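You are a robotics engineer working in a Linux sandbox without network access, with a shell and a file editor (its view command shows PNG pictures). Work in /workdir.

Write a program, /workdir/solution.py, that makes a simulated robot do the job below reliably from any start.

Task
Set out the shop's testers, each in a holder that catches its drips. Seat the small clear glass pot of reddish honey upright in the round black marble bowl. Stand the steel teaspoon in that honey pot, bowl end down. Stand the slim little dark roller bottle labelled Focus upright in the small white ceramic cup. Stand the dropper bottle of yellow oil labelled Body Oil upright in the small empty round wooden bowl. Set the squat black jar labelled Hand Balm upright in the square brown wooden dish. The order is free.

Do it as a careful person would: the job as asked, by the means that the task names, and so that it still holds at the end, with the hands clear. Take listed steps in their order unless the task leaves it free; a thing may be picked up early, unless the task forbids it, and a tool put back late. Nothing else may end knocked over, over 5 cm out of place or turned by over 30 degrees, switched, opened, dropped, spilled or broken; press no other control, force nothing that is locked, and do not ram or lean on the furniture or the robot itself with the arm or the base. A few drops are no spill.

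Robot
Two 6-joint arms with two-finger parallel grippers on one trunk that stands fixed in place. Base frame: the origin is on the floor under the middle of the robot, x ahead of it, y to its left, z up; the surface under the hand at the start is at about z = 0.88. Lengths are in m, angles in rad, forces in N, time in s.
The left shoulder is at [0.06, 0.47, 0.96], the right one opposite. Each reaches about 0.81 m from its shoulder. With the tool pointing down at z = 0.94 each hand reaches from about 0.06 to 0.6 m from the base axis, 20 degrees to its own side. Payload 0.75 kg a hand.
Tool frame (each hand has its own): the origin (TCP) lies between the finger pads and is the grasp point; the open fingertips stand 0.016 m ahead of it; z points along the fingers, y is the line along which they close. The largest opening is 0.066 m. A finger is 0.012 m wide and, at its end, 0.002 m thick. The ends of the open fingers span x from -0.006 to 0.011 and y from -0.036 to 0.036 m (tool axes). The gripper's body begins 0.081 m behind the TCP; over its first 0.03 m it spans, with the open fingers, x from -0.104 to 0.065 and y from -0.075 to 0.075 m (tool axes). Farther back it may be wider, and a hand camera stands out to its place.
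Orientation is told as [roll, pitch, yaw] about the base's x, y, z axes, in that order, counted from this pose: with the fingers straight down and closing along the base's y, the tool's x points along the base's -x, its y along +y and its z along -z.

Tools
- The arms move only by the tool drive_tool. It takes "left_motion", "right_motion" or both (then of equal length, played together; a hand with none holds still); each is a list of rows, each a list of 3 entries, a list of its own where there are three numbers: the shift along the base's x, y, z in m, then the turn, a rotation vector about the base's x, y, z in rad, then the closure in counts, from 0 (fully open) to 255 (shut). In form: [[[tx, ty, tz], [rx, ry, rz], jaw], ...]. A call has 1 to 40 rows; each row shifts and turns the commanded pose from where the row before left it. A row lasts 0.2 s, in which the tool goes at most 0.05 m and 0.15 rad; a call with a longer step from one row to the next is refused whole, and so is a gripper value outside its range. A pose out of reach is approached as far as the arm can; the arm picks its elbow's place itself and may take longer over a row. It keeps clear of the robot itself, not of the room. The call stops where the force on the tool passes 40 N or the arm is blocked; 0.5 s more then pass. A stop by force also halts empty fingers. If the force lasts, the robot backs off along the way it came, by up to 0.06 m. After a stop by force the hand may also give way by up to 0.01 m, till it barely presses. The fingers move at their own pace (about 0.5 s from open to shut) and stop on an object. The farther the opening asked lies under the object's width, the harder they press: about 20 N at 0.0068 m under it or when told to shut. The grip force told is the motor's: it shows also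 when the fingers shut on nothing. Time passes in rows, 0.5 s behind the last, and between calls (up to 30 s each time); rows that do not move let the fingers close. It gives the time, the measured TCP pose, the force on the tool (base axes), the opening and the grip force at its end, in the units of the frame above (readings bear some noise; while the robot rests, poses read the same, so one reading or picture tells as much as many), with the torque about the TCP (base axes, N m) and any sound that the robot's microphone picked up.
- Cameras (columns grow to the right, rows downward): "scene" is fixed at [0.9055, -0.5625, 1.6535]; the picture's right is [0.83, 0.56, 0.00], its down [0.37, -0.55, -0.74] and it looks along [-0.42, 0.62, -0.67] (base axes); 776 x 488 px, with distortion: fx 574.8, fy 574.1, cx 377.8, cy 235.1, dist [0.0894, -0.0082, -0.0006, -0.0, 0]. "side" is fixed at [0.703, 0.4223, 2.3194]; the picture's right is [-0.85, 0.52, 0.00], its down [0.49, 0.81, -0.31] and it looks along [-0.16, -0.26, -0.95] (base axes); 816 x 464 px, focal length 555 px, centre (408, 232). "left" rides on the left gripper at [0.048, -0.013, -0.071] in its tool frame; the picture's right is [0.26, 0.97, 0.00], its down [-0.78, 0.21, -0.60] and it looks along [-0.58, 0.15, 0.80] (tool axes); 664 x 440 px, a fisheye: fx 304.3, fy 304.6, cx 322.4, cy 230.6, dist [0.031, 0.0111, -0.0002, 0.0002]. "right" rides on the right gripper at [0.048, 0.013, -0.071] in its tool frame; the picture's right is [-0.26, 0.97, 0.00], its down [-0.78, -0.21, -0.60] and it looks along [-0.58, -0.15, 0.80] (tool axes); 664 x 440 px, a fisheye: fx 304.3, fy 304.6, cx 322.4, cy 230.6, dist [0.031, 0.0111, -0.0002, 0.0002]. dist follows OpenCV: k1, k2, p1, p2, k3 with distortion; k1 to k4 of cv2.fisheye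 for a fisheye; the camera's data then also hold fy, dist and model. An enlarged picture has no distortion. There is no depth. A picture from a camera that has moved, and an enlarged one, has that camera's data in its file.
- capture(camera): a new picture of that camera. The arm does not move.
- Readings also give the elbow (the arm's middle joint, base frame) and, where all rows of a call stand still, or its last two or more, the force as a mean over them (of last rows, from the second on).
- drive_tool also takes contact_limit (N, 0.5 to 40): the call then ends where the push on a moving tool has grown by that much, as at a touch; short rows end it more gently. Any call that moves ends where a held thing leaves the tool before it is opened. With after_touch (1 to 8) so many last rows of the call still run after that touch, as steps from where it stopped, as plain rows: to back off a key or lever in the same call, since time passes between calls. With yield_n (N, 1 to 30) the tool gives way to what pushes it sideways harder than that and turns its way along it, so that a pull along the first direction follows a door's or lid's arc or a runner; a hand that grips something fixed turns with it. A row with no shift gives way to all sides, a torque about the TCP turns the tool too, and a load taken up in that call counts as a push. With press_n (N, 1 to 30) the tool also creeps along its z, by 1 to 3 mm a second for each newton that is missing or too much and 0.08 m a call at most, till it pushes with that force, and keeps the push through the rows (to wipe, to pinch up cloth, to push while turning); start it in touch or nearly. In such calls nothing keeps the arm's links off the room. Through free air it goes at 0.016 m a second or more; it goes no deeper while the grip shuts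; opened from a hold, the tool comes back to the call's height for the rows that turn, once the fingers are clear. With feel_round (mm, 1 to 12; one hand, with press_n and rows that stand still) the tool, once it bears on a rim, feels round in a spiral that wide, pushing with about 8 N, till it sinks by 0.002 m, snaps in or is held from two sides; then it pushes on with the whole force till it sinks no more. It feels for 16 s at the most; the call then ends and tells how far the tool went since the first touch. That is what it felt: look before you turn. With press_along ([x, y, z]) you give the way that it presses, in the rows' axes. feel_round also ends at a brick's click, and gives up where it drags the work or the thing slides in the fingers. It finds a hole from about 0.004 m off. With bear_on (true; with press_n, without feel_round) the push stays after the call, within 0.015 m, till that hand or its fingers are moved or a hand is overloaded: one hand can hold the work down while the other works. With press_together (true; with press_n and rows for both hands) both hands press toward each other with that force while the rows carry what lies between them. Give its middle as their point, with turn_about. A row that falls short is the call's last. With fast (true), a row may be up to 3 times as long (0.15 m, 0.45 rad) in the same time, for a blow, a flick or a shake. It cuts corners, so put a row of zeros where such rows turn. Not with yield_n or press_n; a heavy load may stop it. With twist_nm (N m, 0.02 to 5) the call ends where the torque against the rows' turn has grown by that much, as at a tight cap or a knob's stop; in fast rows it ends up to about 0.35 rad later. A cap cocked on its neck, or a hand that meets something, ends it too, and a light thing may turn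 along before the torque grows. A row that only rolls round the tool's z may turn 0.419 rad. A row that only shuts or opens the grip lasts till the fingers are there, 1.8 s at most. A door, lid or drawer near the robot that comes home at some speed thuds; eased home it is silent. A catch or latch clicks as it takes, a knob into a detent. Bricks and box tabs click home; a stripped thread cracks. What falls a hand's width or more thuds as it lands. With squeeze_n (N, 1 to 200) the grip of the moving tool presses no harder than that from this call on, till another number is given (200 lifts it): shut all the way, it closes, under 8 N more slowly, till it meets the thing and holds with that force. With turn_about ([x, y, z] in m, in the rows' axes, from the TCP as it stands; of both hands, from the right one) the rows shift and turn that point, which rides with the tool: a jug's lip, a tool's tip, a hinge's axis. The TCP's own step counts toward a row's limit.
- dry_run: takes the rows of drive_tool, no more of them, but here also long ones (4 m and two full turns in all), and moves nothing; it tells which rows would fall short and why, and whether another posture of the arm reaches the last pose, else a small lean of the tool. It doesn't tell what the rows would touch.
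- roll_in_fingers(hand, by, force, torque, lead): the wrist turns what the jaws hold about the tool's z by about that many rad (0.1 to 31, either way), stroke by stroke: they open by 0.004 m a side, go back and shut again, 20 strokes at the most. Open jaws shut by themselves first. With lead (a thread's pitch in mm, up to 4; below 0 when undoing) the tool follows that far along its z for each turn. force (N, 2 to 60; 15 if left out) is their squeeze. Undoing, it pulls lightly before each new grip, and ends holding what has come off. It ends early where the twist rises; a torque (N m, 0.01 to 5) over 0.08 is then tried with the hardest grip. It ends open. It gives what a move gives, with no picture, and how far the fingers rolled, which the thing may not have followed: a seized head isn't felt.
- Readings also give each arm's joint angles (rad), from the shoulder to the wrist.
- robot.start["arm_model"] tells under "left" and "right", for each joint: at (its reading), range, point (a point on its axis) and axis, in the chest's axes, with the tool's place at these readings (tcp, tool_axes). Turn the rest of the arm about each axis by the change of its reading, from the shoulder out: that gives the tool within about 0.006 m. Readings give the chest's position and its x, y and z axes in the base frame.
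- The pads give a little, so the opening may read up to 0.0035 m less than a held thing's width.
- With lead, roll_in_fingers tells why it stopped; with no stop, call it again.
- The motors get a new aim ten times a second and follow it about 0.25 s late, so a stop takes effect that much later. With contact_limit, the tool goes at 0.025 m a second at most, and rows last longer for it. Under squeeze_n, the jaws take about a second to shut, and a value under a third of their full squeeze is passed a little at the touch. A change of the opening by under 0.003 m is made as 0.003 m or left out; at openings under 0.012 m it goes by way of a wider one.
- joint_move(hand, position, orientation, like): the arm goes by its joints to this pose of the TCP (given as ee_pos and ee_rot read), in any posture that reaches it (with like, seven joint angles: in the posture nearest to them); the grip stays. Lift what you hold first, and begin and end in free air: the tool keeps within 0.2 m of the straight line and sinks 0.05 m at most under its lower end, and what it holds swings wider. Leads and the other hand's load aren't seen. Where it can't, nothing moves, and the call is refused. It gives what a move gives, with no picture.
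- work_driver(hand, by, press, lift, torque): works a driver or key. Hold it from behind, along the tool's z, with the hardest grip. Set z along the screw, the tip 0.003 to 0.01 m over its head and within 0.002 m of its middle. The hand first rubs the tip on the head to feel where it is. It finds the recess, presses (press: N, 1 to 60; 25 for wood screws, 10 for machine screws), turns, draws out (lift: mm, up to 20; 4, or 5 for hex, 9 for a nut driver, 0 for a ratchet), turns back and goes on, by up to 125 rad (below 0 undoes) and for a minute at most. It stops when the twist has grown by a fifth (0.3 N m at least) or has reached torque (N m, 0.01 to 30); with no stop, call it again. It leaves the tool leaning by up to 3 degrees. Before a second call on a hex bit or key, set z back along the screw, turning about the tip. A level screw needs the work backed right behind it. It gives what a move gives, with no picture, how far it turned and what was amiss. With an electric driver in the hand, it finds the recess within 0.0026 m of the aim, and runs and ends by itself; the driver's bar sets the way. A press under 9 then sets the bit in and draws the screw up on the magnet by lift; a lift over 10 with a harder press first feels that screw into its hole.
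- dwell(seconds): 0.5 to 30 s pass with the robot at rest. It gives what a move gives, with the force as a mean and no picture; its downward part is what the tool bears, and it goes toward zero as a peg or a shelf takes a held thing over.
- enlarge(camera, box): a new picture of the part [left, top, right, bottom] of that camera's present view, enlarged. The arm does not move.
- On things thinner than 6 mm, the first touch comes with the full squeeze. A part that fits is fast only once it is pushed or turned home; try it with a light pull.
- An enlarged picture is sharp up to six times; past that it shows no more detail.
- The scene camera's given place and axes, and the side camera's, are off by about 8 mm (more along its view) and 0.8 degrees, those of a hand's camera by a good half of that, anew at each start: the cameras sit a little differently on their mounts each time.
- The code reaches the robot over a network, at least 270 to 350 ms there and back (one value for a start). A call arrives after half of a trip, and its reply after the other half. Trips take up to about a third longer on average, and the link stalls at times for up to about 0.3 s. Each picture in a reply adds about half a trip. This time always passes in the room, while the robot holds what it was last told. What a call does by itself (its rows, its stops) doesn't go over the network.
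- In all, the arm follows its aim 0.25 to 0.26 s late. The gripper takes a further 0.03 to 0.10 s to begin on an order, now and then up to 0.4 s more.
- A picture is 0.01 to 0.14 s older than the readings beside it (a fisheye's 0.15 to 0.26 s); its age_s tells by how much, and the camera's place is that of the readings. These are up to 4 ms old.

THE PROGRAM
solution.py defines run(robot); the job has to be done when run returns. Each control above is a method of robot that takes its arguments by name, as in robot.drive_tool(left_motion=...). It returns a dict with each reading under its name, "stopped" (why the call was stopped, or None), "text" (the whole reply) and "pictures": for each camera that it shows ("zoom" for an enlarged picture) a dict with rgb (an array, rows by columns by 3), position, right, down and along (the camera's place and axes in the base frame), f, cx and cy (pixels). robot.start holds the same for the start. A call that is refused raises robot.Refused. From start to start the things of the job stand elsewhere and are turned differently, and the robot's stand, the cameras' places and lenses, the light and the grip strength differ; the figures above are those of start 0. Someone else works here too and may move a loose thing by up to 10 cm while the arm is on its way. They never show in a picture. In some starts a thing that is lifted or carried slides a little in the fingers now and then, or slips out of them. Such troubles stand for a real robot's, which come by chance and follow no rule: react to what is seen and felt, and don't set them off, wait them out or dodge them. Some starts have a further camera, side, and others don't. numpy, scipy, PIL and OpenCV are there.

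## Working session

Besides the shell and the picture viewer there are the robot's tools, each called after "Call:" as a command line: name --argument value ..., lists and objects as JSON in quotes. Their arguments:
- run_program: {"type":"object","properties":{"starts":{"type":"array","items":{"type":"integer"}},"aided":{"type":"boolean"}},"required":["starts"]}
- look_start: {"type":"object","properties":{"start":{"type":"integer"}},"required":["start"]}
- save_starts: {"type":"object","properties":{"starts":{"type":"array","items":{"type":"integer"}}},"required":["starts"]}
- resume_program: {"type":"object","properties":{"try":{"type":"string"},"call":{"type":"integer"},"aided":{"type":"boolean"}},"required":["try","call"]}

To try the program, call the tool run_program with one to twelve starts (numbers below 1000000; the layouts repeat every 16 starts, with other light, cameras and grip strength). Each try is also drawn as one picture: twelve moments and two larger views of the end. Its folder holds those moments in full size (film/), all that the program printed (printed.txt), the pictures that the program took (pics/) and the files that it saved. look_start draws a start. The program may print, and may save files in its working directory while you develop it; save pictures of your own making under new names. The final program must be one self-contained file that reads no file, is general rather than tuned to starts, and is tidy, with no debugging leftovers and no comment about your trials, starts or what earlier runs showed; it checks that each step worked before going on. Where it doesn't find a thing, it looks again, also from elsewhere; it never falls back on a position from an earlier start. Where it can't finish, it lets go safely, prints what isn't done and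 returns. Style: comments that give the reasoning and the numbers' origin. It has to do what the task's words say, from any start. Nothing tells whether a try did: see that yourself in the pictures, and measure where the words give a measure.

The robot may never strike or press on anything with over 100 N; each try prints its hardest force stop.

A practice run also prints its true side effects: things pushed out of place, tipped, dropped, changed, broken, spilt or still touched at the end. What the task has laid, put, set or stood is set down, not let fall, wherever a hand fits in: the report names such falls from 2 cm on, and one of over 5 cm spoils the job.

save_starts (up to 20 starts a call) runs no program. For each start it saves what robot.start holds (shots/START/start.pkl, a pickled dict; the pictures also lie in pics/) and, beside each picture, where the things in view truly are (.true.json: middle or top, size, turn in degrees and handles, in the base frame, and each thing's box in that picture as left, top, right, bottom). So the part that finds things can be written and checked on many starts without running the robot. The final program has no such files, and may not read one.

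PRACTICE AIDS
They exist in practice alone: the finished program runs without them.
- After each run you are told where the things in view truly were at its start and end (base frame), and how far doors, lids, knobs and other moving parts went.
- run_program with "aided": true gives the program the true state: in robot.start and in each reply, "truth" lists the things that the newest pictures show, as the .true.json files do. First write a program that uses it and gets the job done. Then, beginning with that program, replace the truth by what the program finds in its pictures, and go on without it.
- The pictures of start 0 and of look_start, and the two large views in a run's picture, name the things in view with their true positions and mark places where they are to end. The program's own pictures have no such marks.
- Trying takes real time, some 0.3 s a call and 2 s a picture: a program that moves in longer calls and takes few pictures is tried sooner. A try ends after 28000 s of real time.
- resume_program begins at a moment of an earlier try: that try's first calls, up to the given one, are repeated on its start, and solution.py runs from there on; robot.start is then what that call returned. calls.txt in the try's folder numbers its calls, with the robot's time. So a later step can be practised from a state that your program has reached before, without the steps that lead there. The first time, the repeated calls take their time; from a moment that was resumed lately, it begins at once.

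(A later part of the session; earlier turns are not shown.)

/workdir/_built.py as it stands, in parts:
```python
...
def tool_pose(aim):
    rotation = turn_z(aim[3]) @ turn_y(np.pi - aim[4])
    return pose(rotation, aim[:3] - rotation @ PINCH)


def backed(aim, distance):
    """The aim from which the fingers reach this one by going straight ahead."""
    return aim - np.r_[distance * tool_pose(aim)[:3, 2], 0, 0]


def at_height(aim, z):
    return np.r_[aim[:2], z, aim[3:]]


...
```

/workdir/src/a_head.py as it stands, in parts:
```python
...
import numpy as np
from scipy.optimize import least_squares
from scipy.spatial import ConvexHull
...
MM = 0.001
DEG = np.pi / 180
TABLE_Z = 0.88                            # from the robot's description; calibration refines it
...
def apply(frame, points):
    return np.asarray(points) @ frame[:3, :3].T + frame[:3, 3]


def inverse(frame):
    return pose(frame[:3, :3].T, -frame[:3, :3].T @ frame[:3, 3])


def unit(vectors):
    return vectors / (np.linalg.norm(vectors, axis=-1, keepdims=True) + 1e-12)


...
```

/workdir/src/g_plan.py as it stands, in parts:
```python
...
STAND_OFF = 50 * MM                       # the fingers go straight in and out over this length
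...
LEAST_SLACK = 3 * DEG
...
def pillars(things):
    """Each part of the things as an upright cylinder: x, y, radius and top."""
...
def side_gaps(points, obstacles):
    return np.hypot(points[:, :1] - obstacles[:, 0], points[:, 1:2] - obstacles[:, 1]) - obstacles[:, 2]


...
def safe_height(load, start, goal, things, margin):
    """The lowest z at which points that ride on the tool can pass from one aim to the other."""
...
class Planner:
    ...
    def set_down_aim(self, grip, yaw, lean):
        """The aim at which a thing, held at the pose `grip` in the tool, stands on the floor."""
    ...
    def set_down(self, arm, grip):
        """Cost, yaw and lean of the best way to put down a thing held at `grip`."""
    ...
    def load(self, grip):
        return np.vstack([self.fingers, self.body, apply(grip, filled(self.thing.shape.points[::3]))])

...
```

```bash
cd /workdir; cat src/e_shapes.py src/f_find.py
```

```text
# ---------------------------------------------------------------------------------------------
# The things' shapes (mm, from the foot's middle; measured in enlarged pictures)
# ---------------------------------------------------------------------------------------------

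def rings(*profile):
    """Points on level circles, each given as (radius, height)."""
    angles = np.arange(32) * np.pi / 16
    return np.vstack([np.c_[radius * np.cos(angles), radius * np.sin(angles), np.full(32, height)]
                      for radius, height in profile]) * MM


def squares(*profile):
    """Corners of level squares, each given as (half side, height)."""
    return np.vstack([np.array([[1, 1, 0], [-1, 1, 0], [-1, -1, 0], [1, -1, 0]]) * half
                      + [0, 0, height] for half, height in profile]) * MM


def strip(*profile):
    """Both edges of a flat piece that runs along x, given as (x, half width, height)."""
    return np.array([[x, side * half, height] for x, half, height in profile
                     for side in (1, -1)]) * MM


class Shape:
    """Convex parts with their colours, from the lowest up, and rims that show from above."""

    def __init__(self, title, parts, rims=(), symmetry=0, floor=0):
        self.title = title
        self.parts = parts
        self.rims = list(rims)
        self.symmetry = symmetry              # the turn after which it looks the same; 0 if round
        self.floor = floor * MM               # height of a vessel's inner floor
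        self.points = np.vstack([points for _, points in parts])
        self.radius = np.linalg.norm(self.points[:, :2], axis=1).max()
        self.height = self.points[:, 2].max()
        self.middle = np.array([0, 0, self.height / 2])
        self.solid = Solid(self.points, vessel=floor > 0)


SHAPES = {
    "marble": Shape("black marble bowl",
                    [("black", rings((65, 0), (73, 9), (76, 30), (73, 45)))],
                    [rings((66.5, 45)), rings((73, 45))], floor=19),
    "cup": Shape("white cup", [("white", rings((35, 8.5), (35.5, 40.5)))],
                 [rings((31.5, 40))], floor=5),
    "wooden": Shape("wooden bowl", [(None, rings((30, 2), (41.5, 14), (50, 39))),
                                    ("brown", rings((45.5, 40.5)))], floor=7),
    "dish": Shape("wooden dish", [("brown", squares((29, 4), (43, 19.5)))], [squares((43, 19.5))],
                  symmetry=np.pi / 2, floor=6),
    "pot": Shape("honey pot", [(None, rings((24, 3), (28, 18), (31, 30), (28, 59))),
                               ("honey", rings((24, 5), (28.5, 22), (26.5, 35.5)))],
                 [rings((26.5, 35.5)), rings((27, 66))], floor=5),
    "jar": Shape("Hand Balm jar", [("black", rings((23.5, 3), (24, 31), (23, 40)))],
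                 [rings((23, 40))]),
    "dropper": Shape("Body Oil bottle", [(None, rings((20.5, 4), (20, 57), (12, 70))),
                                         ("black", rings((12, 76.5), (11.5, 89))),
                                         ("black", rings((5.5, 89), (5.5, 114), (3, 118)))]),
    "roller": Shape("Focus roller", [("grey", rings((10.3, 2), (10, 43))),
                                     ("black", rings((9.3, 43), (9.2, 72)))], [rings((9, 72))]),
    "spoon": Shape("teaspoon", [("grey", strip((-69, 3, 1), (-60, 5, 1), (-20, 3.5, 7))),
                                ("grey", strip((-20, 3.5, 7), (10, 2.5, 13), (24, 2.5, 12))),
                                ("grey", strip((24, 2.5, 12), (32, 11.5, 10.5), (44, 15, 9),
                                               (56, 13.5, 9), (65, 9, 11), (70, 2, 11)))],
                   symmetry=2 * np.pi),
}


class Thing:
    def __init__(self, name):
        self.name = name
        self.shape = SHAPES[name]
        self.frame = None                     # unknown until it is found

    @property
    def lean(self):
        return np.arccos(np.clip(self.frame[2, 2], -1, 1))

    def hides(self, eye, points):
        to_own = inverse(self.frame)
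        return self.shape.solid.hides(apply(to_own, eye), apply(to_own, points))


def inside(polygon, pixels):
    """How many pixels each place lies inside a convex polygon that runs clockwise on screen."""
    along = unit(np.roll(polygon, -1, 0) - polygon)
    offset = pixels[:, None] - polygon
    return (along[:, 0] * offset[..., 1] - along[:, 1] * offset[..., 0]).min(1)


def silhouette(points, frame, view):
    """The points of a convex part that form its outline, and their pixel places."""
    pixels = view.project(apply(frame, points))
    corners = cv2.convexHull(pixels.astype(np.float32), returnPoints=False)[:, 0]
    return points[corners], pixels[corners]


def resampled(loop, step):
    """Evenly spaced points and tangents along a closed line."""
    legs = np.roll(loop, -1, 0) - loop
    ends = np.cumsum(np.linalg.norm(legs, axis=1))
    places = np.arange(step / 2, ends[-1], step)
    leg = np.searchsorted(ends, places)
    tangents = unit(legs[leg])
    return loop[leg] + legs[leg] - tangents * (ends[leg] - places)[:, None], tangents


def uncovered(shape, frame, view, index, points):
    """Which points of one part are not covered by the parts above it."""
    pixels = view.project(apply(frame, points))
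    free = np.ones(len(points), bool)
    for _, upper in shape.parts[index + 1:]:
        free &= inside(silhouette(upper, frame, view)[1], pixels) < 0
    return free


def outline(shape, frame, view):
    """Points and tangents, in the thing's own axes, of the lines that it shows in a view."""
    step = np.clip(shape.radius / 6, 2.5 * MM, 6 * MM)
    lines = [resampled(rim, step) for rim in shape.rims]
    for index, (_, part) in enumerate(shape.parts):
        points, tangents = resampled(silhouette(part, frame, view)[0], step)
        free = uncovered(shape, frame, view, index, points)
        # Where two parts of one colour meet there is no line.
        for colour, lower in shape.parts[:index]:
            if colour == shape.parts[index][0]:
                polygon = silhouette(lower, frame, view)[1]
                free &= inside(polygon, view.project(apply(frame, points))) < 0
        lines.append((points[free], tangents[free]))
    return [np.vstack(column) for column in zip(*lines)]


# ---------------------------------------------------------------------------------------------
# Finding and measuring things
# ---------------------------------------------------------------------------------------------

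CELL = 2 * MM
CELLS = grid(np.arange(*WORK_AREA[:2], CELL), np.arange(*WORK_AREA[2:], CELL), [TABLE_Z]).reshape(
    round((WORK_AREA[1] - WORK_AREA[0]) / CELL), -1, 3)
X, Y, Z = np.eye(3)


def blob_filters(points, sight):
    """Averaging filters for a part, as it is seen against a level plane, and for its fringe."""
    flat = points[:, :2] - (points[:, 2:] - points[:, 2].mean()) * sight[:2] / sight[2]
    half = int(np.abs(flat).max() / CELL) + 6
    inner = np.zeros((2 * half + 1,) * 2, np.float32)
    corners = np.round(flat[:, ::-1] / CELL + half).astype(np.int32)
    cv2.fillConvexPoly(inner, cv2.convexHull(corners), 1)
    fringe = cv2.dilate(inner, cv2.getStructuringElement(cv2.MORPH_ELLIPSE, (9, 9))) - inner
    return inner / inner.sum(), fringe / fringe.sum()


class Finder:
    """Matches one shape with some views, in which other things may stand before it."""

    def __init__(self, shape, views, others):
        self.shape = shape
        self.views = views
        self.others = others

    def seen(self, view, points):
        eye = view.camera[:3, 3]
        free = view.sample(view.framed, points) > 0.9
        for body in view.robot + self.others:
            if free.any():
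                free[free] = ~body.hides(eye, points[free])
        return free

    def share_seen(self, frame):
        """The share of the thing's outline that the best of the views can see."""
        return max(self.seen(view, apply(frame, outline(self.shape, frame, view)[0])).mean()
                   for view in self.views)

    def edge_scores(self, frames, level):
        """How well the outline lies on edges at each of some near poses; a match gives about 1."""
        middle = frames[len(frames) // 2]
        total, count = np.zeros(len(frames)), 10
        for view in self.views:
            if not view.sample(view.framed, apply(middle, self.shape.points)).any():
                continue
            points, tangents = outline(self.shape, middle, view)
            seen = self.seen(view, apply(middle, points))
            if seen.mean() < 0.15:
                continue
            points, tangents = points[seen], tangents[seen]
            along = unit(view.project(apply(middle, points + MM * tangents))
                         - view.project(apply(middle, points)))
            normal = np.c_[along[:, 1]**2 - along[:, 0]**2, -2 * along[:, 0] * along[:, 1]]
            local = (inverse(view.camera) @ frames)[:, :3].transpose(0, 2, 1)
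            pixels = view.pixels(points @ local[:, :3] + local[:, 3:])
            total += np.einsum("fpk,pk->f", lookup(view.edges[level], pixels), normal)
            count += len(points)
        return total / count

    def fit(self, frame, slides, turns=(), reach=8 * MM, pivot=None):
        """The best matching pose within reach, sliding along and turning about the given axes."""
        pivot = self.shape.middle if pivot is None else pivot
        lever = np.linalg.norm(self.shape.points - pivot, axis=1).max()
        for level, step, count in ((0, 2 * MM, round(reach / (2 * MM))), (1, 0.8 * MM, 3),
                                   (1, 0.3 * MM, 3)):
            amounts = grid(*[np.arange(-count, count + 1) * step] * (len(slides) + len(turns)))
            rotations = turn(amounts[:, len(slides):] @ np.reshape(turns, (-1, 3)) / lever)
            frames = np.tile(frame, (len(amounts), 1, 1))
            frames[:, :3, :3] = rotations @ frame[:3, :3]
            frames[:, :3, 3] = (apply(frame, pivot) - frames[:, :3, :3] @ pivot
                                + amounts[:, :len(slides)] @ np.reshape(slides, (-1, 3)))
            # The slight pull toward the middle keeps what the views do not show as it was.
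            scores = self.edge_scores(frames, level) - 3 * np.linalg.norm(amounts, axis=1)
            frame = frames[scores.argmax()]
        return frame

    def fit_resting(self, frame, reach=8 * MM):
        round_one = self.shape.symmetry == 0 and frame[2, 2] > 0.9
        return self.fit(frame, [X, Y], [] if round_one else [Z], reach)

    def colour_share(self, samples):
        """The share of the seen points that have the colour named with them."""
        hits, count = 0, 1e-3
        for view, colour, points in samples:
            seen = self.seen(view, points) if len(points) else []
            if np.any(seen):
                hits += view.sample(view.colours[colour], points[seen]).sum()
                count += np.sum(seen)
        return hits / count

    def quality(self, frame):
        """Edge score times colour share: over 0.55 for the thing itself, under 0.3 for others."""
        samples = []
        for view in self.views:
            for index, (colour, part) in enumerate(self.shape.parts):
                if colour:
                    edge = resampled(silhouette(part, frame, view)[0], 5 * MM)[0]
                    points = np.vstack([edge + k * (edge.mean(0) - edge) for k in (0.25, 0.6)])
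                    points = points[uncovered(self.shape, frame, view, index, points)]
                    samples.append((view, colour, apply(frame, points)))
        return self.edge_scores(frame[None], 1)[0] * self.colour_share(samples)

    def bare_around(self, frame):
        """The share of bare table round a thing; its likenesses stand on trays and in bowls."""
        samples = []
        for view in self.views:
            edge = apply(frame, resampled(silhouette(self.shape.points, frame, view)[0], 5 * MM)[0])
            outward = unit(np.cross(np.roll(edge, -1, 0) - edge, edge - view.camera[:3, 3]))
            samples.append((view, "table", edge + 8 * MM * outward))
        return self.colour_share(samples)

    def candidates(self, views, rest, allowed):
        """Poses, resting as given, at which the thing's colours stand out from the table's."""
        parts = [(colour, apply(rest, points)) for colour, points in self.shape.parts if colour]
        span = np.linalg.norm(apply(rest, self.shape.points)[:, :2], axis=1).max()
        period = self.shape.symmetry if rest[2, 2] > 0.9 else 2 * np.pi
        yaws = np.arange(0, period or 1e-3, 7 * MM / span)
        rows, columns = (slice(index.min(), index.max() + 1) for index in np.nonzero(
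            cv2.dilate(np.uint8(allowed), np.ones((2 * int(span / CELL) + 9,) * 2))))
        cells, allowed = CELLS[rows, columns], allowed[rows, columns]
        total, weight = np.zeros((len(yaws), *allowed.shape), np.float32), len(parts) / 2
        for view in views:
            for colour, points in parts:
                pixels = view.project(cells + points[:, 2].mean() * Z)
                clear = lookup(view.clear, pixels)
                if not clear[allowed].any():
                    continue
                own = lookup(view.colours[colour], pixels)
                table = lookup(view.colours["table"], pixels) * (1 - own)
                layers = (own - 0.5) * clear, (table - 0.5) * clear      # the unseen counts 0
                sight = np.mean(unit(cells[allowed & (clear > 0)] - view.camera[:3, 3]), 0)
                weight = weight + blur(clear, span / CELL / 2)
                for response, yaw in zip(total, yaws):
                    for layer, kernel in zip(layers, blob_filters(points @ turn_z(yaw).T, sight)):
                        response += cv2.filter2D(layer, -1, kernel, borderType=cv2.BORDER_CONSTANT)
        best = np.float32(total.max(0) / weight * allowed)
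        peaks = np.argwhere((best == cv2.dilate(best, np.ones((13, 13)))) & (best > 0.05))
        return [pose(turn_z(yaws[total[:, i, j].argmax()]), cells[i, j]) @ rest
                for i, j in sorted(peaks, key=lambda cell: -best[tuple(cell)])[:12]]

    def search(self, views, rest, allowed):
        """The best pose on the allowed cells and its merit; `views` serve the rough search."""
        found = [(0, None)]
        for rough in self.candidates(views, rest, allowed):
            frame = self.fit_resting(rough, 12 * MM)
            found.append((self.quality(frame) * (0.4 + 0.6 * self.bare_around(frame)), frame))
        note("search", self.shape.title, [(round(float(m), 2), f[:2, 3].round(3)) for m, f in found[1:]])
        return max(found, key=lambda entry: entry[0])
```

```bash
cd /workdir; cat src/g_plan.py src/z_test1.py src/dev.py off.py t12.py t13.py t10.py
```

```text
# ---------------------------------------------------------------------------------------------
# Planning
# ---------------------------------------------------------------------------------------------

class Errand:
    """Where a tester goes and how it is held (mm, in the thing's own axes)."""

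    def __init__(self, holder, pinch, width, opening, foot=(0, 0, 0), up=(0, 0, 1)):
        self.holder = holder
        self.pinch = np.array(pinch) * MM
        self.width = width * MM
        self.opening = opening * MM           # of the jaws, to take it and to let it go
        self.foot = np.array(foot) * MM
        self.up = np.array(up)


# Bottles are held by the body, not the cap, above their centre of mass and so high that the
# fingertips stay about level with the holder's rim.  The spoon's grip leaves 88 mm of it to
# reach down the pot, which is 62 mm deep.
ERRANDS = {
    "pot": Errand("marble", (0, 0, 38), 60, 66),
    "jar": Errand("dish", (0, 0, 22), 46, 66),
    "roller": Errand("cup", (0, 0, 35), 20, 42),
    "dropper": Errand("wooden", (0, 0, 46), 41, 66),
    "spoon": Errand("pot", (-18, 0, 7.5), 7, 28, foot=(70, 0, 11), up=(-1, 0, 0)),
}
STAND_OFF = 50 * MM                       # the fingers go straight in and out over this length
LEAST_GAP = 4 * MM                        # between hand and things: four times the usual error
LEAST_SLACK = 3 * DEG
SPOON_LEANS = np.array([10, 17, 24]) * DEG            # it rests on the lip at about 30 degrees


def filled(corners, cell=8 * MM):
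    """Points on all lines between a convex piece's corners, one to a cell."""
    shares = np.linspace(0, 1, 17)[:, None, None, None]
    points = np.vstack([corners, (corners + shares * (corners[:, None] - corners)).reshape(-1, 3)])
    return points[np.unique(np.round(points / cell), axis=0, return_index=True)[1]]


def pillars(things):
    """Each part of the things as an upright cylinder: x, y, radius and top."""
    rows = []
    for thing in things:
        for points in [points for _, points in thing.shape.parts] + thing.shape.rims:
            points = apply(thing.frame, points)
            middle = (points[:, :2].min(0) + points[:, :2].max(0)) / 2
            rows.append([*middle, np.linalg.norm(points[:, :2] - middle, axis=1).max(),
                         points[:, 2].max()])
    return np.reshape(rows, (-1, 4))


def side_gaps(points, obstacles):
    return np.hypot(points[:, :1] - obstacles[:, 0], points[:, 1:2] - obstacles[:, 1]) - obstacles[:, 2]


def gap(points, obstacles):
    return np.maximum(side_gaps(points, obstacles), points[:, 2:] - obstacles[:, 3]).min(initial=1)


def safe_height(load, start, goal, things, margin):
    """The lowest z at which points that ride on the tool can pass from one aim to the other."""
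    obstacles, height = pillars(things), 0
    for aim in np.linspace(start, goal, 25):
        points = apply(tool_pose(at_height(aim, 0)), load)
        tops = np.where(side_gaps(points, obstacles) < margin, obstacles[:, 3], TABLE_Z)
        height = max(height, (tops.max(1, initial=TABLE_Z) - points[:, 2]).max() + margin)
    return height


class Planner:
    """Chooses arm, yaw and tilt for one errand; costs are infinite for what cannot be done."""

    def __init__(self, thing, things):
        self.thing = thing
        self.errand = ERRANDS[thing.name]
        self.holder = things[self.errand.holder]
        self.others = [t for t in things.values() if t is not thing and t.frame is not None]
        parts = [filled(part) for part in hand_parts(self.errand.opening)]
        self.fingers, self.body = np.vstack(parts[:2]), np.vstack(parts[2:])
        self.around = pillars(self.others)
        self.beside_holder = pillars(t for t in self.others if t is not self.holder)

    def cost(self, arm, aim, top, for_fingers):
        """Cost of working at an aim, backing out of it and rising to the height `top`."""
        outside = backed(aim, STAND_OFF)
        slack = min(arm.slack(a) for a in (aim, at_height(aim, top), at_height(outside, top + 0.03)))
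        if slack < LEAST_SLACK:
            return np.inf
        room = 1
        for tool in (tool_pose(a) for a in np.linspace(aim, outside, 3)):
            body = apply(tool, self.body)
            room = min(room, gap(apply(tool, self.fingers), for_fingers), gap(body, self.around),
                       body[:, 2].min() - TABLE_Z)
        if room < LEAST_GAP:
            return np.inf
        # Facing straight out from the shoulder, the waist stands still and the jaws keep their line.
        askew = abs(np.sin(aim[3] - arm.bearing(aim))) + abs(aim[3] - arm.bearing(aim)) / 4
        reach = np.linalg.norm(aim[:2] - arm.shoulder[:2])
        return (4 * ramp(room, 25 * MM, LEAST_GAP)**2 + 3 * ramp(slack, 15 * DEG, LEAST_SLACK)**2
                + askew + 3 * reach)

    def pinch_place(self):
        return apply(self.thing.frame, self.errand.pinch)

    def picks(self, arm, tilt):
        """Aims that take the thing: from any side if it stands, else across its length."""
        place, up = self.pinch_place(), self.thing.frame[:3, :3] @ self.errand.up
        if up[2] > 0.9:
            offsets = np.arange(-90, 91, 10) * DEG
        else:
            offsets = wrap(np.arctan2(up[1], up[0]) + np.array([0, np.pi]) - arm.bearing(place))
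        return [np.r_[place, arm.bearing(place) + offset, tilt] for offset in offsets]

    def set_down_aim(self, grip, yaw, lean):
        """The aim at which a thing, held at the pose `grip` in the tool, stands on the floor."""
        up = grip[:3, :3] @ self.errand.up
        tilt = np.arctan2(-up[0], -up[2])
        lean = np.copysign(lean, tilt)
        # A leaning thing has its middle, not its foot, over the floor's middle.
        foot = apply(self.holder.frame, [0, 0, self.holder.shape.floor])
        foot -= 30 * MM * np.tan(lean) * turn_z(yaw)[:, 0]
        aim = np.array([0, 0, 0, yaw, tilt - lean])
        aim[:3] = foot - apply(tool_pose(aim) @ grip, self.errand.foot)
        return aim

    def set_down(self, arm, grip):
        """Cost, yaw and lean of the best way to put down a thing held at `grip`."""
        options = [(np.inf, 0, 0)]
        rise = self.holder.shape.height - self.holder.shape.floor + 25 * MM
        for lean in SPOON_LEANS if self.thing.name == "spoon" else [0]:
            for yaw in arm.bearing(self.holder.frame[:3, 3]) + np.arange(-165, 166, 15) * DEG:
                aim = self.set_down_aim(grip, yaw, lean)
                options.append((self.cost(arm, aim, aim[2] + rise, self.beside_holder), yaw, lean))
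        return min(options)

    def load(self, grip):
        return np.vstack([self.fingers, self.body, apply(grip, filled(self.thing.shape.points[::3]))])

    def best(self, arms):
        """Cost, arm and picking aim of the best way to run the errand."""
        options = [(np.inf, None, None)]
        standing = (self.thing.frame[:3, :3] @ self.errand.up)[2] > 0.9
        # The fingers may come close to the holder of a thing that is taken out of it again.
        for_fingers = self.beside_holder if self.thing.frame[2, 3] > TABLE_Z + 3 * MM and standing \
            else self.around
        for arm in arms:
            for tilt in np.arange(10, 56, 5) * DEG if standing else np.arange(-35, 46, 5) * DEG:
                for_pick, aim = min(((self.cost(arm, aim, TABLE_Z + 0.13, for_fingers), aim)
                                     for aim in self.picks(arm, tilt)), key=lambda entry: entry[0])
                picks = [aim] if standing else self.picks(arm, tilt)
                for aim in picks:
                    cost = self.cost(arm, aim, TABLE_Z + 0.13, for_fingers)
                    if cost == np.inf:
                        continue
                    grip = inverse(tool_pose(aim)) @ self.thing.frame
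                    more, yaw, lean = self.set_down(arm, grip)
                    if more == np.inf:
                        continue
                    goal = self.set_down_aim(grip, yaw, lean)
                    height = safe_height(self.load(grip), aim, goal, self.others, 18 * MM)
                    way = np.linspace(at_height(aim, height), at_height(goal, height), 9)
                    if min(arm.slack(step) for step in way) < LEAST_SLACK / 2:
                        continue
                    # A low way is the safer one; at 30 degrees the hand hides least of the thing.
                    cost += more + 15 * (height - aim[2]) + 2 * standing * abs(tilt - 30 * DEG)
                    options.append((cost, arm, aim))
        return min(options, key=lambda entry: entry[0])


class Shop:
    def __init__(self, robot):
        self.robot = robot
        self.arms = [Arm(side, robot.start) for side in SIDES]
    def move(self, arm, goal, step=0.035):
        start = arm.aim; goal=np.array(goal,float)
        d = goal-start
        n = int(max(np.linalg.norm(d[:3])/step, np.hypot(d[3],d[4])/0.11))+1
        rows=[]
        for k in range(1,n+1):
            T = arm.chain(arm.joints_to_read(start+d*k/n))[2]
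            rows.append([(T[:3,3]-arm.commanded[:3,3]).tolist(), Rotation.from_matrix(T[:3,:3]@arm.commanded[:3,:3].T).as_rotvec().tolist(), arm.jaw])
            arm.commanded=T
        sp=[]
        for r in rows:
            m=int(max(np.linalg.norm(r[0])/0.049,np.linalg.norm(r[1])/0.149))+1
            sp+=[[list(np.array(r[0])/m),list(np.array(r[1])/m),r[2]]]*m
        r=self.robot.drive_tool(**{arm.side+'_motion':sp+[[[0,0,0],[0,0,0],arm.jaw]]})
        for a in self.arms: a.take_readings(r)
        note('move',arm.side,arm.joints(arm.commanded),arm.joints(arm.read),r['stopped'])
    def park(self, arm):
        p=[0.12,0.2*SIDES[arm.side],1.10]
        self.move(arm,p+[arm.bearing(p),0])
    def zoom(self, name, points):
        v=View(self.robot.start['pictures'][name],given_pose(self.robot.start['pictures'][name]))
        u=v.project(points); lo=np.maximum(u.min(0),0); hi=np.minimum(u.max(0),[v.width,v.height])
        return self.robot.enlarge(camera=name,box=[int(x) for x in (*lo,*hi)])['pictures']['zoom']
def run(robot):
    s=Shop(robot)
    for a in s.arms: s.park(a)
    x0,x1,y0,y1=WORK_AREA
    for name in ('scene','side'):
        if name not in robot.start['pictures']: continue
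        e=np.linspace(y0,y1,4)
        for a,b in zip(e,e[1:]): note('tile',name,s.zoom(name,grid([x0,x1],[a,b],[TABLE_Z])))
        note('wide',name,s.zoom(name,grid([x0+.05,x1-.1],[y0+.1,y1-.1],[TABLE_Z,TABLE_Z+.05])))
    for arm in s.arms:
        k=SIDES[arm.side]
        for x,y,z,dy,t in [(0.33,0.33,1.10,-0.5,0),(0.36,0.1,1.11,0.9,0),(0.42,0.06,1.06,0,0.6),(0.45,0.2,1.06,1.9,0),(0.36,0.2,1.05,-0.7,0.4)]:
            p=[x,k*y,z]
            s.move(arm,p+[arm.bearing(p)+k*dy,t])
            note('shot',arm.side,robot.capture(camera=arm.side)['pictures'][arm.side],arm.read)
        s.park(arm)


# ======== practice-only recorder ========
import pickle as _pk, traceback as _tb, time as _tm
_NOTES=[]; _CALLS=[]
def note(*a): _NOTES.append((len(_CALLS),)+a)
_run=run
class _Rec:
    def __init__(s,r): s._r=r; s.start=r.start; s.Refused=r.Refused
    def __getattr__(s,n):
        f=getattr(s._r,n)
        def g(**k):
            try: o=f(**k)
            except s._r.Refused as e:
                _CALLS.append((n,k,{'refused':str(e)})); raise
            _CALLS.append((n,k,o)); return o
        return g
def run(robot):
    try: _run(_Rec(robot))
    except Exception:
        _tb.print_exc(); print(_tb.format_exc()[-600:])
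    finally: _pk.dump((robot.start,_CALLS,_NOTES),open('log.pkl','wb'))
import pickle,glob,json,sys,time,types
import numpy as np, cv2
from mont import mont
def load(parts='a_head b_arm c_view d_grain e_shapes f_find g_plan'):
    m=types.ModuleType('S'); src=''.join(open(f'src/{p}.py').read() for p in parts.split())
    open('_built.py','w').write(src)
    exec(compile(src,'_built.py','exec'),m.__dict__); m.note=lambda *a:None; return m
def truth(s):
    T={}
    for f in glob.glob(f'shots/{s%16}/pics/*.true.json'):
        for t in json.load(open(f))['things']:
            T.setdefault(t['name'],{}).update({k:v for k,v in t.items() if k not in('size','yaw') or 'centre' in t or k not in T[t['name']]})
    def xy(*n):
        for k in n:
            if k in T: return np.array((T[k].get('top') or T[k].get('centre'))[:2]),np.radians(T[k]['yaw'])
    return dict(pot=xy('honey pot','glass honey pot'),marble=xy('black marble bowl'),roller=xy('roller bottle'),cup=xy('cup','white ceramic cup'),dropper=xy('dropper bottle'),wooden=xy('small bowl','small wooden bowl'),jar=xy('hand balm jar'),dish=xy('square wooden dish'),spoon=xy('teaspoon'))
def calibrated(S,s):
    """views of run 004 with calibrated cameras"""
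    import os
    start,calls,notes=pickle.load(open(f'runs/004_start{s}/log.pkl','rb'))
    arms={k:S.Arm(k,start) for k in S.SIDES}
    sc,cal=pickle.load(open(f'runs/004_start{s}/cal.pkl','rb'))
    for a,c in zip(arms.values(),cal): a.offsets,a.mount,a.trim=c
    f=f'runs/004_start{s}/cams.pkl'
    N=[n for n in notes if n[1] in('tile','wide','shot')]
    if not os.path.exists(f):
        M=S.TableMap([S.View(n[3],sc) for n in notes if n[1]=='tile' and n[2]=='scene']);C=[]
        for n in N:
            if n[2]=='scene': v=S.View(n[3],sc)
            elif n[2]=='side':
                v=S.View(n[3],S.given_pose(n[3])); M.locate(v,0.8*S.DEG,8*S.MM)
            else:
                a=arms[n[2]]; v=S.View(n[3],a.trim@a.modelled(S.given_pose(n[3])@S.inverse(a.given_mount))@a.mount); M.locate(v,0.2*S.DEG,1.5*S.MM)
            C.append(v.camera)
        pickle.dump(C,open(f,'wb'))
    out=[]
    for n,c in zip(N,pickle.load(open(f,'rb'))):
        a=arms.get(n[2]); v=S.View(n[3],c,[S.apply(c@S.inverse(a.mount),p) for p in S.hand_parts(0.066)[:2]] if a else []); v.tag=n[1]; v.name=n[2]; v.arm=a; out.append(v)
    return out,arms
def crop(S,v,shape,frame,size=300,draw=True,pad=1.25):
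    u=v.project(S.apply(frame,np.vstack([shape.points]+shape.rims))); c=(u.max(0)+u.min(0))/2; r=(u.max(0)-u.min(0)).max()/2*pad+3
    k=size/2/r
    M=np.array([[k,0,size/2-k*c[0]],[0,k,size/2-k*c[1]]])
    im=cv2.warpAffine((255*(v.rgb/255.)**.75).astype(np.uint8),M,(size,size),flags=cv2.INTER_CUBIC)
    if draw:
        p,t=S.outline(shape,frame,v)
        for q in v.project(S.apply(frame,p)): cv2.circle(im,tuple(np.round((k*(q-c)+size/2)*4).astype(int)),4,(0,255,0),-1,cv2.LINE_AA,2)
    return im
from off import *
S=load(); globals().update({k:v for k,v in S.__dict__.items() if k[0]!='_'})
np.set_printoptions(precision=2,suppress=True,linewidth=160)
for s in map(int,sys.argv[1:]):
    start=pickle.load(open(f'shots/{s}/start.pkl','rb')); arms=[Arm(k,start) for k in SIDES]; T=truth(s)
    things={n:Thing(n) for n in SHAPES}
    for n,t in things.items(): t.frame=pose(turn_z(T[n][1]),[*T[n][0],TABLE_Z])
    t0=time.time(); o=f'{s:2d}'
    for n in ERRANDS:
        P=Planner(things[n],things); c,arm,aim=P.best(arms)
        if arm is None: o+=f' | {n} NONE'
        else:
            grip=inverse(tool_pose(aim))@things[n].frame; m,yaw,lean=P.set_down(arm,grip); g=P.set_down_aim(grip,yaw,lean)
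            h=safe_height(P.load(grip),aim,g,P.others,18*MM)
            o+=f' | {n[:3]} {c:.1f} {arm.side[0]} y{(aim[3]-arm.bearing(aim))/DEG:.0f}>{(g[3]-arm.bearing(g))/DEG:.0f} t{aim[4]/DEG:.0f}>{g[4]/DEG:.0f} h{(h-aim[2])/MM:.0f}'
        H=things[ERRANDS[n].holder]; things[n].frame=H.frame@pose(place=[0,0,H.shape.floor])
    print(o,round(time.time()-t0))
from off import *
S=load(); globals().update({k:v for k,v in S.__dict__.items() if k[0]!='_'})
np.set_printoptions(precision=2,suppress=True,linewidth=160)
for s in map(int,sys.argv[1:]):
    start=pickle.load(open(f'shots/{s}/start.pkl','rb')); arms=[Arm(k,start) for k in SIDES]; T=truth(s)
    things={n:Thing(n) for n in SHAPES}
    for n,t in things.items(): t.frame=pose(turn_z(T[n][1]),[*T[n][0],TABLE_Z])
    for n in list(ERRANDS)[:4]:
        H=things[ERRANDS[n].holder]; things[n].frame=H.frame@pose(place=[0,0,H.shape.floor])
    P=Planner(things['spoon'],things); print(s,T['spoon'],T['marble'][0])
    for arm in arms:
      for k in (0,1):
        o=f' {arm.side[0]} {k}'
        for tilt in np.arange(-30,46,15)*DEG:
            aim=P.picks(arm,tilt)[k]; c=P.cost(arm,aim,TABLE_Z+.13,P.around); grip=inverse(tool_pose(aim))@P.thing.frame; m,yaw,lean=P.set_down(arm,grip); w=0
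            if m<np.inf:
                goal=P.set_down_aim(grip,yaw,lean); height = safe_height(P.load(grip), aim, goal, P.others, 18 * MM)
                w=min(arm.slack(x) for x in np.linspace(at_height(aim, height), at_height(goal, height), 9))
            o+=f' | t{tilt/DEG:.0f} {c:.1f} {m:.1f} w{w/DEG:.0f}'
        print(o,f'y{(aim[3]-arm.bearing(aim))/DEG:.0f}')
print(arms[0].limits,arms[0].upper,arms[0].fore,arms[0].hand,arms[0].crank)
from off import *
S=load(); globals().update({k:v for k,v in S.__dict__.items() if k[0]!='_'})
np.set_printoptions(precision=2,suppress=True,linewidth=160)
TRUE=pickle.load(open('true004.pkl','rb')); R={}; L=[]; S.note=lambda *a:L.append(a)
for s in (1,3,4,6,10,13):
    V,arms=calibrated(S,s); V=[v for v in V if v.tag!='wide' and v.name in sys.argv[1:]]; t0=time.time()
    F=[v for v in V if not v.arm]; known=[]
    for name,sh in SHAPES.items():
        m,g=Finder(sh,V,known).search(F,np.eye(4),np.ones(CELLS.shape[:2],bool))
        t=Thing(name); t.frame=g; known=known+[t]
        bad=max([(m,p) for m,p in L[-1][2] if np.linalg.norm(p-g[:2,3])>.02]+[(0,0)],key=lambda e:e[0])
        R.setdefault(name,[]).append(f'{np.linalg.norm((g-TRUE[s,name])[:2,3])/MM:.1f} {m:.2f}/{bad[0]:.2f}')
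    print(round(time.time()-t0,1),end=' ')
print()
for n,r in R.items(): print(n.ljust(8),*r,sep=' | ')
```

View /workdir/start0/pics/000_scene.png

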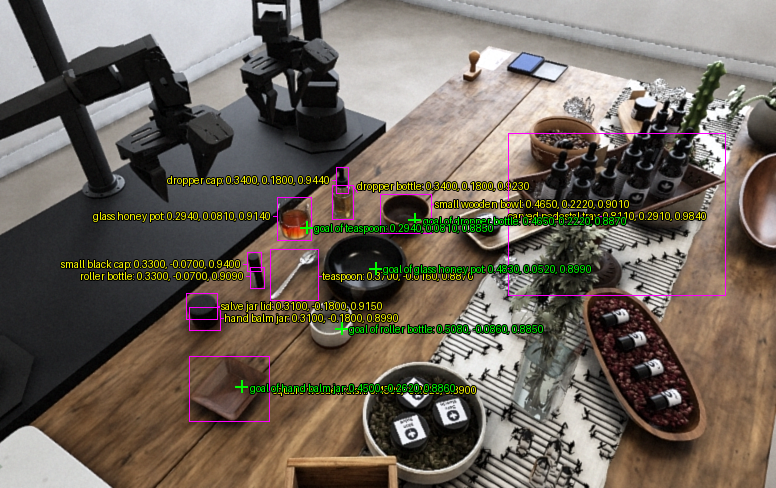

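```bash
cd /workdir; python t13.py 0 1 2; ls runs; cat runs/004_start1/printed.txt | head -30; cat runs/004_start1/calls.txt | head -40
```

```text
0 (array([ 0.37, -0.02]), np.float64(1.6057029118347832)) [0.48 0.05]
 l 0 | t-30 inf 1.8 w-12 | t-15 inf 2.2 w-10 | t0 inf 2.5 w-10 | t15 inf 4.9 w-10 | t30 6.1 inf w0 | t45 inf inf w0 y-30
 l 1 | t-30 inf inf w0 | t-15 inf inf w0 | t0 inf 3.6 w-18 | t15 inf 2.8 w-10 | t30 inf 2.8 w-13 | t45 inf 3.0 w-22 y150
 r 0 | t-30 2.8 3.6 w-10 | t-15 2.9 2.7 w-10 | t0 inf 2.7 w-10 | t15 inf 5.9 w-10 | t30 inf inf w0 | t45 inf inf w0 y-143
 r 1 | t-30 inf inf w0 | t-15 inf inf w0 | t0 inf 4.0 w-10 | t15 2.6 3.2 w-10 | t30 2.4 4.5 w-10 | t45 2.6 inf w0 y37
1 (array([ 0.37, -0.01]), np.float64(-1.5184364492350666)) [0.61 0.14]
 l 0 | t-30 2.8 2.0 w-10 | t-15 3.4 2.2 w-10 | t0 inf 2.6 w-10 | t15 inf 5.0 w-10 | t30 inf inf w0 | t45 inf inf w0 y149
 l 1 | t-30 inf inf w0 | t-15 inf inf w0 | t0 inf 3.7 w-10 | t15 3.3 3.1 w-10 | t30 2.3 3.0 w-10 | t45 2.5 inf w0 y-31
 r 0 | t-30 inf inf w0 | t-15 inf inf w0 | t0 inf inf w0 | t15 5.4 inf w0 | t30 2.4 inf w0 | t45 2.6 inf w0 y36
 r 1 | t-30 2.9 inf w0 | t-15 4.9 inf w0 | t0 inf inf w0 | t15 inf inf w0 | t30 inf inf w0 | t45 inf inf w0 y-144
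2 (array([ 0.31, -0.07]), np.float64(3.0892327760299634)) [0.48 0.01]
 l 0 | t-30 inf 1.9 w-10 | t-15 inf 2.0 w-10 | t0 inf 2.5 w-10 | t15 inf 4.9 w-10 | t30 inf inf w0 | t45 4.6 inf w0 y61
 l 1 | t-30 inf inf w0 | t-15 inf inf w0 | t0 inf 3.6 w-10 | t15 inf 2.9 w-10 | t30 inf 2.9 w-10 | t45 inf 4.9 w-10 y-119
 r 0 | t-30 inf 1.9 w-10 | t-15 inf 2.0 w-10 | t0 2.9 2.6 w8 | t15 2.6 5.0 w15 | t30 2.6 inf w0 | t45 2.8 inf w0 y-60
 r 1 | t-30 2.8 inf w0 | t-15 2.8 inf w0 | t0 3.0 3.7 w9 | t15 inf 3.0 w-10 | t30 inf 2.9 w-10 | t45 inf inf w0 y120
[[-3.05  3.05]
 [-1.82  1.22]
 [ 0.03  3.11]
 [-3.05  3.05]
 [-1.83  2.2 ]
 [-3.05  3.05]] 0.3058655587018584 0.3000412638288274 0.1997211556145217 0.19570760818609445
002_start0
003_start0
003_start1
004_start1
004_start10
004_start13
004_start3
004_start4
004_start6
1 3.5 s drive_tool
2 7.2 s drive_tool
3 7.5 s enlarge
4 8.0 s enlarge
5 8.4 s enlarge
6 8.9 s enlarge
7 9.3 s enlarge
8 9.8 s enlarge
9 10.3 s enlarge
10 10.7 s enlarge
11 13.5 s drive_tool
12 13.8 s capture
13 16.9 s drive_tool
14 17.2 s capture
15 20.4 s drive_tool
16 20.7 s capture
17 26.1 s drive_tool
18 26.4 s capture
19 32.5 s drive_tool
20 32.8 s capture
21 35.6 s drive_tool
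22 38.2 s drive_tool
23 38.5 s capture
24 41.7 s drive_tool
25 42.0 s capture
26 45.2 s drive_tool
27 45.5 s capture
28 50.9 s drive_tool
29 51.2 s capture
30 57.4 s drive_tool
31 57.6 s capture
32 60.4 s drive_tool
```

```bash
cd /workdir; python - <<'E'
s=open('src/g_plan.py').read()
a=s.index('def safe_height'); b=s.index('class Planner')
s=s[:a]+'''def route(arm, start, goal, load, things, margin):
    """Aims from over the start to over the goal that keep `load` (tool frame) above all things.

    High up the arm reaches less far, so a way that is out of reach is bowed toward the shoulder.
    Returns None where that does not help.
    """
    obstacles = pillars(things)
    for bow in (0, 0.04, 0.08, 0.14):
        way = np.linspace(start, goal, 21)
        way[:, :2] += (bow * np.sin(np.linspace(0, np.pi, len(way)))[:, None]
                       * unit(arm.shoulder[:2] - way[:, :2]))
        heights = []
        for aim in way:
            points = apply(tool_pose(at_height(aim, 0)), load)
            tops = np.where(side_gaps(points, obstacles) < margin, obstacles[:, 3], TABLE_Z)
            heights.append((tops.max(1, initial=TABLE_Z) - points[:, 2]).max() + margin)
        # It rises a step early, sinks a step late and does not dip in between.
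        heights = maximum_filter1d(np.maximum(heights, way[:, 2]), 3)
        way[:, 2] = np.minimum(np.maximum.accumulate(heights),
                               np.maximum.accumulate(heights[::-1])[::-1])
        if min(arm.slack(aim) for aim in way) > min(LEAST_SLACK / 2, arm.slack(start) - DEG):
            return way
    return None


'''+s[b:]
a=s.index('    def cost(self'); b=s.index('        room = 1')
s=s[:a]+'''    def cost(self, arm, aim, rise, for_fingers):
        """Cost of working at an aim, rising from it and backing out of it."""
        outside = backed(aim, STAND_OFF)
        slack = min(arm.slack(aim), *(arm.slack(at_height(a, a[2] + rise)) for a in (aim, outside)))
        if slack < LEAST_SLACK:
            return np.inf
'''+s[b:]
s=s.replace("self.cost(arm, aim, aim[2] + rise, self.beside_holder)","self.cost(arm, aim, rise, self.beside_holder)")
a=s.index('    def best(self')
s=s[:a]+'''    def carrying_route(self, arm, start, grip):
        """Cost, way, yaw and lean for taking a thing held at `grip` to over its holder."""
        cost, yaw, lean = self.set_down(arm, grip)
        way = None
        if cost < np.inf:
            goal = self.set_down_aim(grip, yaw, lean)
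            way = route(arm, start, goal, self.load(grip), self.others, CARRYING_GAP)
        # A low way is the safer one.
        return np.inf if way is None else cost + 15 * (way[:, 2].max() - start[2]), way, yaw, lean

    def best(self, arms):
        """Cost, arm and picking aim of the best way to run the errand."""
        options = [(np.inf, None, None)]
        standing = (self.thing.frame[:3, :3] @ self.errand.up)[2] > 0.9
        # The fingers may come close to the holder of a thing that is taken out of it again.
        in_holder = standing and self.thing.frame[2, 3] > TABLE_Z + 3 * MM
        for_fingers = self.beside_holder if in_holder else self.around
        for arm in arms:
            for tilt in np.arange(10, 56, 5) * DEG if standing else np.arange(-35, 46, 5) * DEG:
                picks = sorted(((self.cost(arm, aim, 30 * MM, for_fingers), aim)
                                for aim in self.picks(arm, tilt)), key=lambda entry: entry[0])
                for cost, aim in picks[:2]:
                    if cost < np.inf:
                        grip = inverse(tool_pose(aim)) @ self.thing.frame
                        cost += self.carrying_route(arm, aim, grip)[0]
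                        # At 30 degrees the hand hides least of a standing thing.
                        options.append((cost + 2 * standing * abs(tilt - 30 * DEG), arm, aim))
        return min(options, key=lambda entry: entry[0])


'''
s=s.replace("LEAST_SLACK = 3 * DEG\n","CARRYING_GAP = 18 * MM                    # allows for the soft joints' sag on the move\nLEAST_SLACK = 3 * DEG\n")
open('src/g_plan.py','w').write(s)
s=open('src/a_head.py').read()
s=s.replace("from scipy.optimize","from scipy.ndimage import maximum_filter1d\nfrom scipy.optimize")
open('src/a_head.py','w').write(s)
s=open('t12.py').read()
s=s.replace("m,yaw,lean=P.set_down(arm,grip); g=","m,way,yaw,lean=P.carrying_route(arm,aim,grip); g=").replace("h=safe_height(P.load(grip),aim,g,P.others,18*MM)","h=way[:,2].max()")
open('t12.py','w').write(s)
E
(python t12.py 0 1 2 3 4 5 6 7 > /tmp/a.txt &  python t12.py 8 9 10 11 12 13 14 15 > /tmp/b.txt; wait); cat /tmp/a.txt /tmp/b.txt
```

```text
 0 | pot 4.7 l y30>0 t30>30 h60 | jar 3.0 r y0>0 t30>30 h34 | rol 4.2 r y0>0 t30>30 h56 | dro 3.5 l y0>0 t30>30 h54 | spo 7.8 r y-143>0 t-25>55 h177 10
 1 | pot 5.6 l y40>0 t40>40 h69 | jar 4.9 r y50>0 t30>30 h34 | rol 5.1 r y0>0 t40>40 h56 | dro 3.7 l y0>0 t30>30 h54 | spo 7.5 l y149>0 t-20>53 h174 8
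 2 | pot 4.8 r y0>0 t35>35 h60 | jar 2.6 r y0>0 t30>30 h34 | rol 3.8 r y0>0 t30>30 h56 | dro 3.5 l y0>0 t30>30 h54 | spo 7.4 r y-60>-14 t-10>56 h170 10
 3 | pot 4.9 r y0>0 t35>35 h60 | jar 2.8 r y0>-0 t30>30 h35 | rol 3.6 r y0>0 t30>30 h56 | dro 3.7 l y0>0 t30>30 h54 | spo 7.4 r y-71>0 t-15>51 h170 11
 4 | pot 5.4 l y50>0 t30>30 h60 | jar 2.9 r y0>0 t30>30 h34 | rol 3.6 r y0>-0 t30>30 h56 | dro 3.7 l y-10>0 t30>30 h54 | spo 7.1 r y8>-14 t0>66 h170 11
 5 | pot 5.7 l y80>0 t30>30 h60 | jar 2.9 r y0>-0 t30>30 h34 | rol 3.7 r y0>0 t30>30 h56 | dro 3.3 l y0>-0 t30>30 h54 | spo 7.7 r y-149>0 t-25>55 h177 11
 6 | pot 5.2 r y0>0 t40>40 h60 | jar 2.6 r y0>-0 t30>30 h34 | rol 3.6 r y0>0 t30>30 h56 | dro 3.4 l y0>0 t30>30 h54 | spo 7.2 l y152>0 t-20>53 h174 11
 7 | pot 5.5 l y70>0 t30>30 h60 | jar 3.0 r y0>0 t30>30 h34 | rol 3.9 r y0>0 t30>30 h56 | dro 3.4 l y0>0 t30>30 h54 | spo 7.7 r y-162>15 t-15>65 h177 11
 8 | pot 5.3 l y20>0 t30>30 h60 | jar 3.2 r y0>0 t30>30 h34 | rol 4.0 r y0>0 t30>30 h56 | dro 3.4 l y0>0 t30>30 h54 | spo 7.2 l y-29>29 t5>71 h170 10
 9 | pot 5.3 l y60>0 t30>30 h60 | jar 2.8 r y0>-0 t30>30 h34 | rol 4.0 r y0>0 t30>30 h56 | dro 3.4 l y0>0 t30>30 h54 | spo 7.3 l y-116>0 t-20>46 h170 12
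10 | pot 5.2 l y60>0 t30>30 h60 | jar 3.1 r y0>-0 t30>30 h34 | rol 3.9 r y0>0 t30>30 h56 | dro 3.4 l y0>-0 t30>30 h55 | spo 7.1 r y6>165 t15>-58 h174 10
11 | pot 5.0 r y0>0 t40>40 h60 | jar 2.9 r y0>0 t30>30 h34 | rol 3.7 r y0>0 t30>30 h56 | dro 3.8 l y0>0 t30>30 h54 | spo 7.5 r y125>0 t-20>53 h174 10
12 | pot 6.2 l y70>0 t40>40 h68 | jar 3.3 r y0>0 t30>30 h34 | rol 4.7 r y0>0 t30>30 h56 | dro 3.7 l y0>0 t30>30 h55 | spo 7.5 l y-7>-165 t25>-55 h177 10
13 | pot 4.9 r y0>0 t40>40 h60 | jar 2.9 r y0>0 t30>30 h34 | rol 4.6 r y0>0 t30>30 h56 | dro 3.4 l y0>0 t30>30 h54 | spo 6.6 r y27>0 t-15>51 h170 11
14 | pot 5.0 l y0>0 t35>35 h60 | jar 3.4 r y40>0 t30>30 h34 | rol 4.1 r y-20>0 t30>30 h56 | dro 3.6 l y0>0 t30>30 h54 | spo 6.9 r y17>-14 t-10>56 h170 11
15 | pot 4.7 r y0>0 t35>35 h60 | jar 2.7 r y0>-0 t30>30 h34 | rol 3.9 r y10>0 t30>30 h56 | dro 4.0 l y0>0 t30>30 h54 | spo 7.2 r y-34>14 t-10>56 h170 9
```

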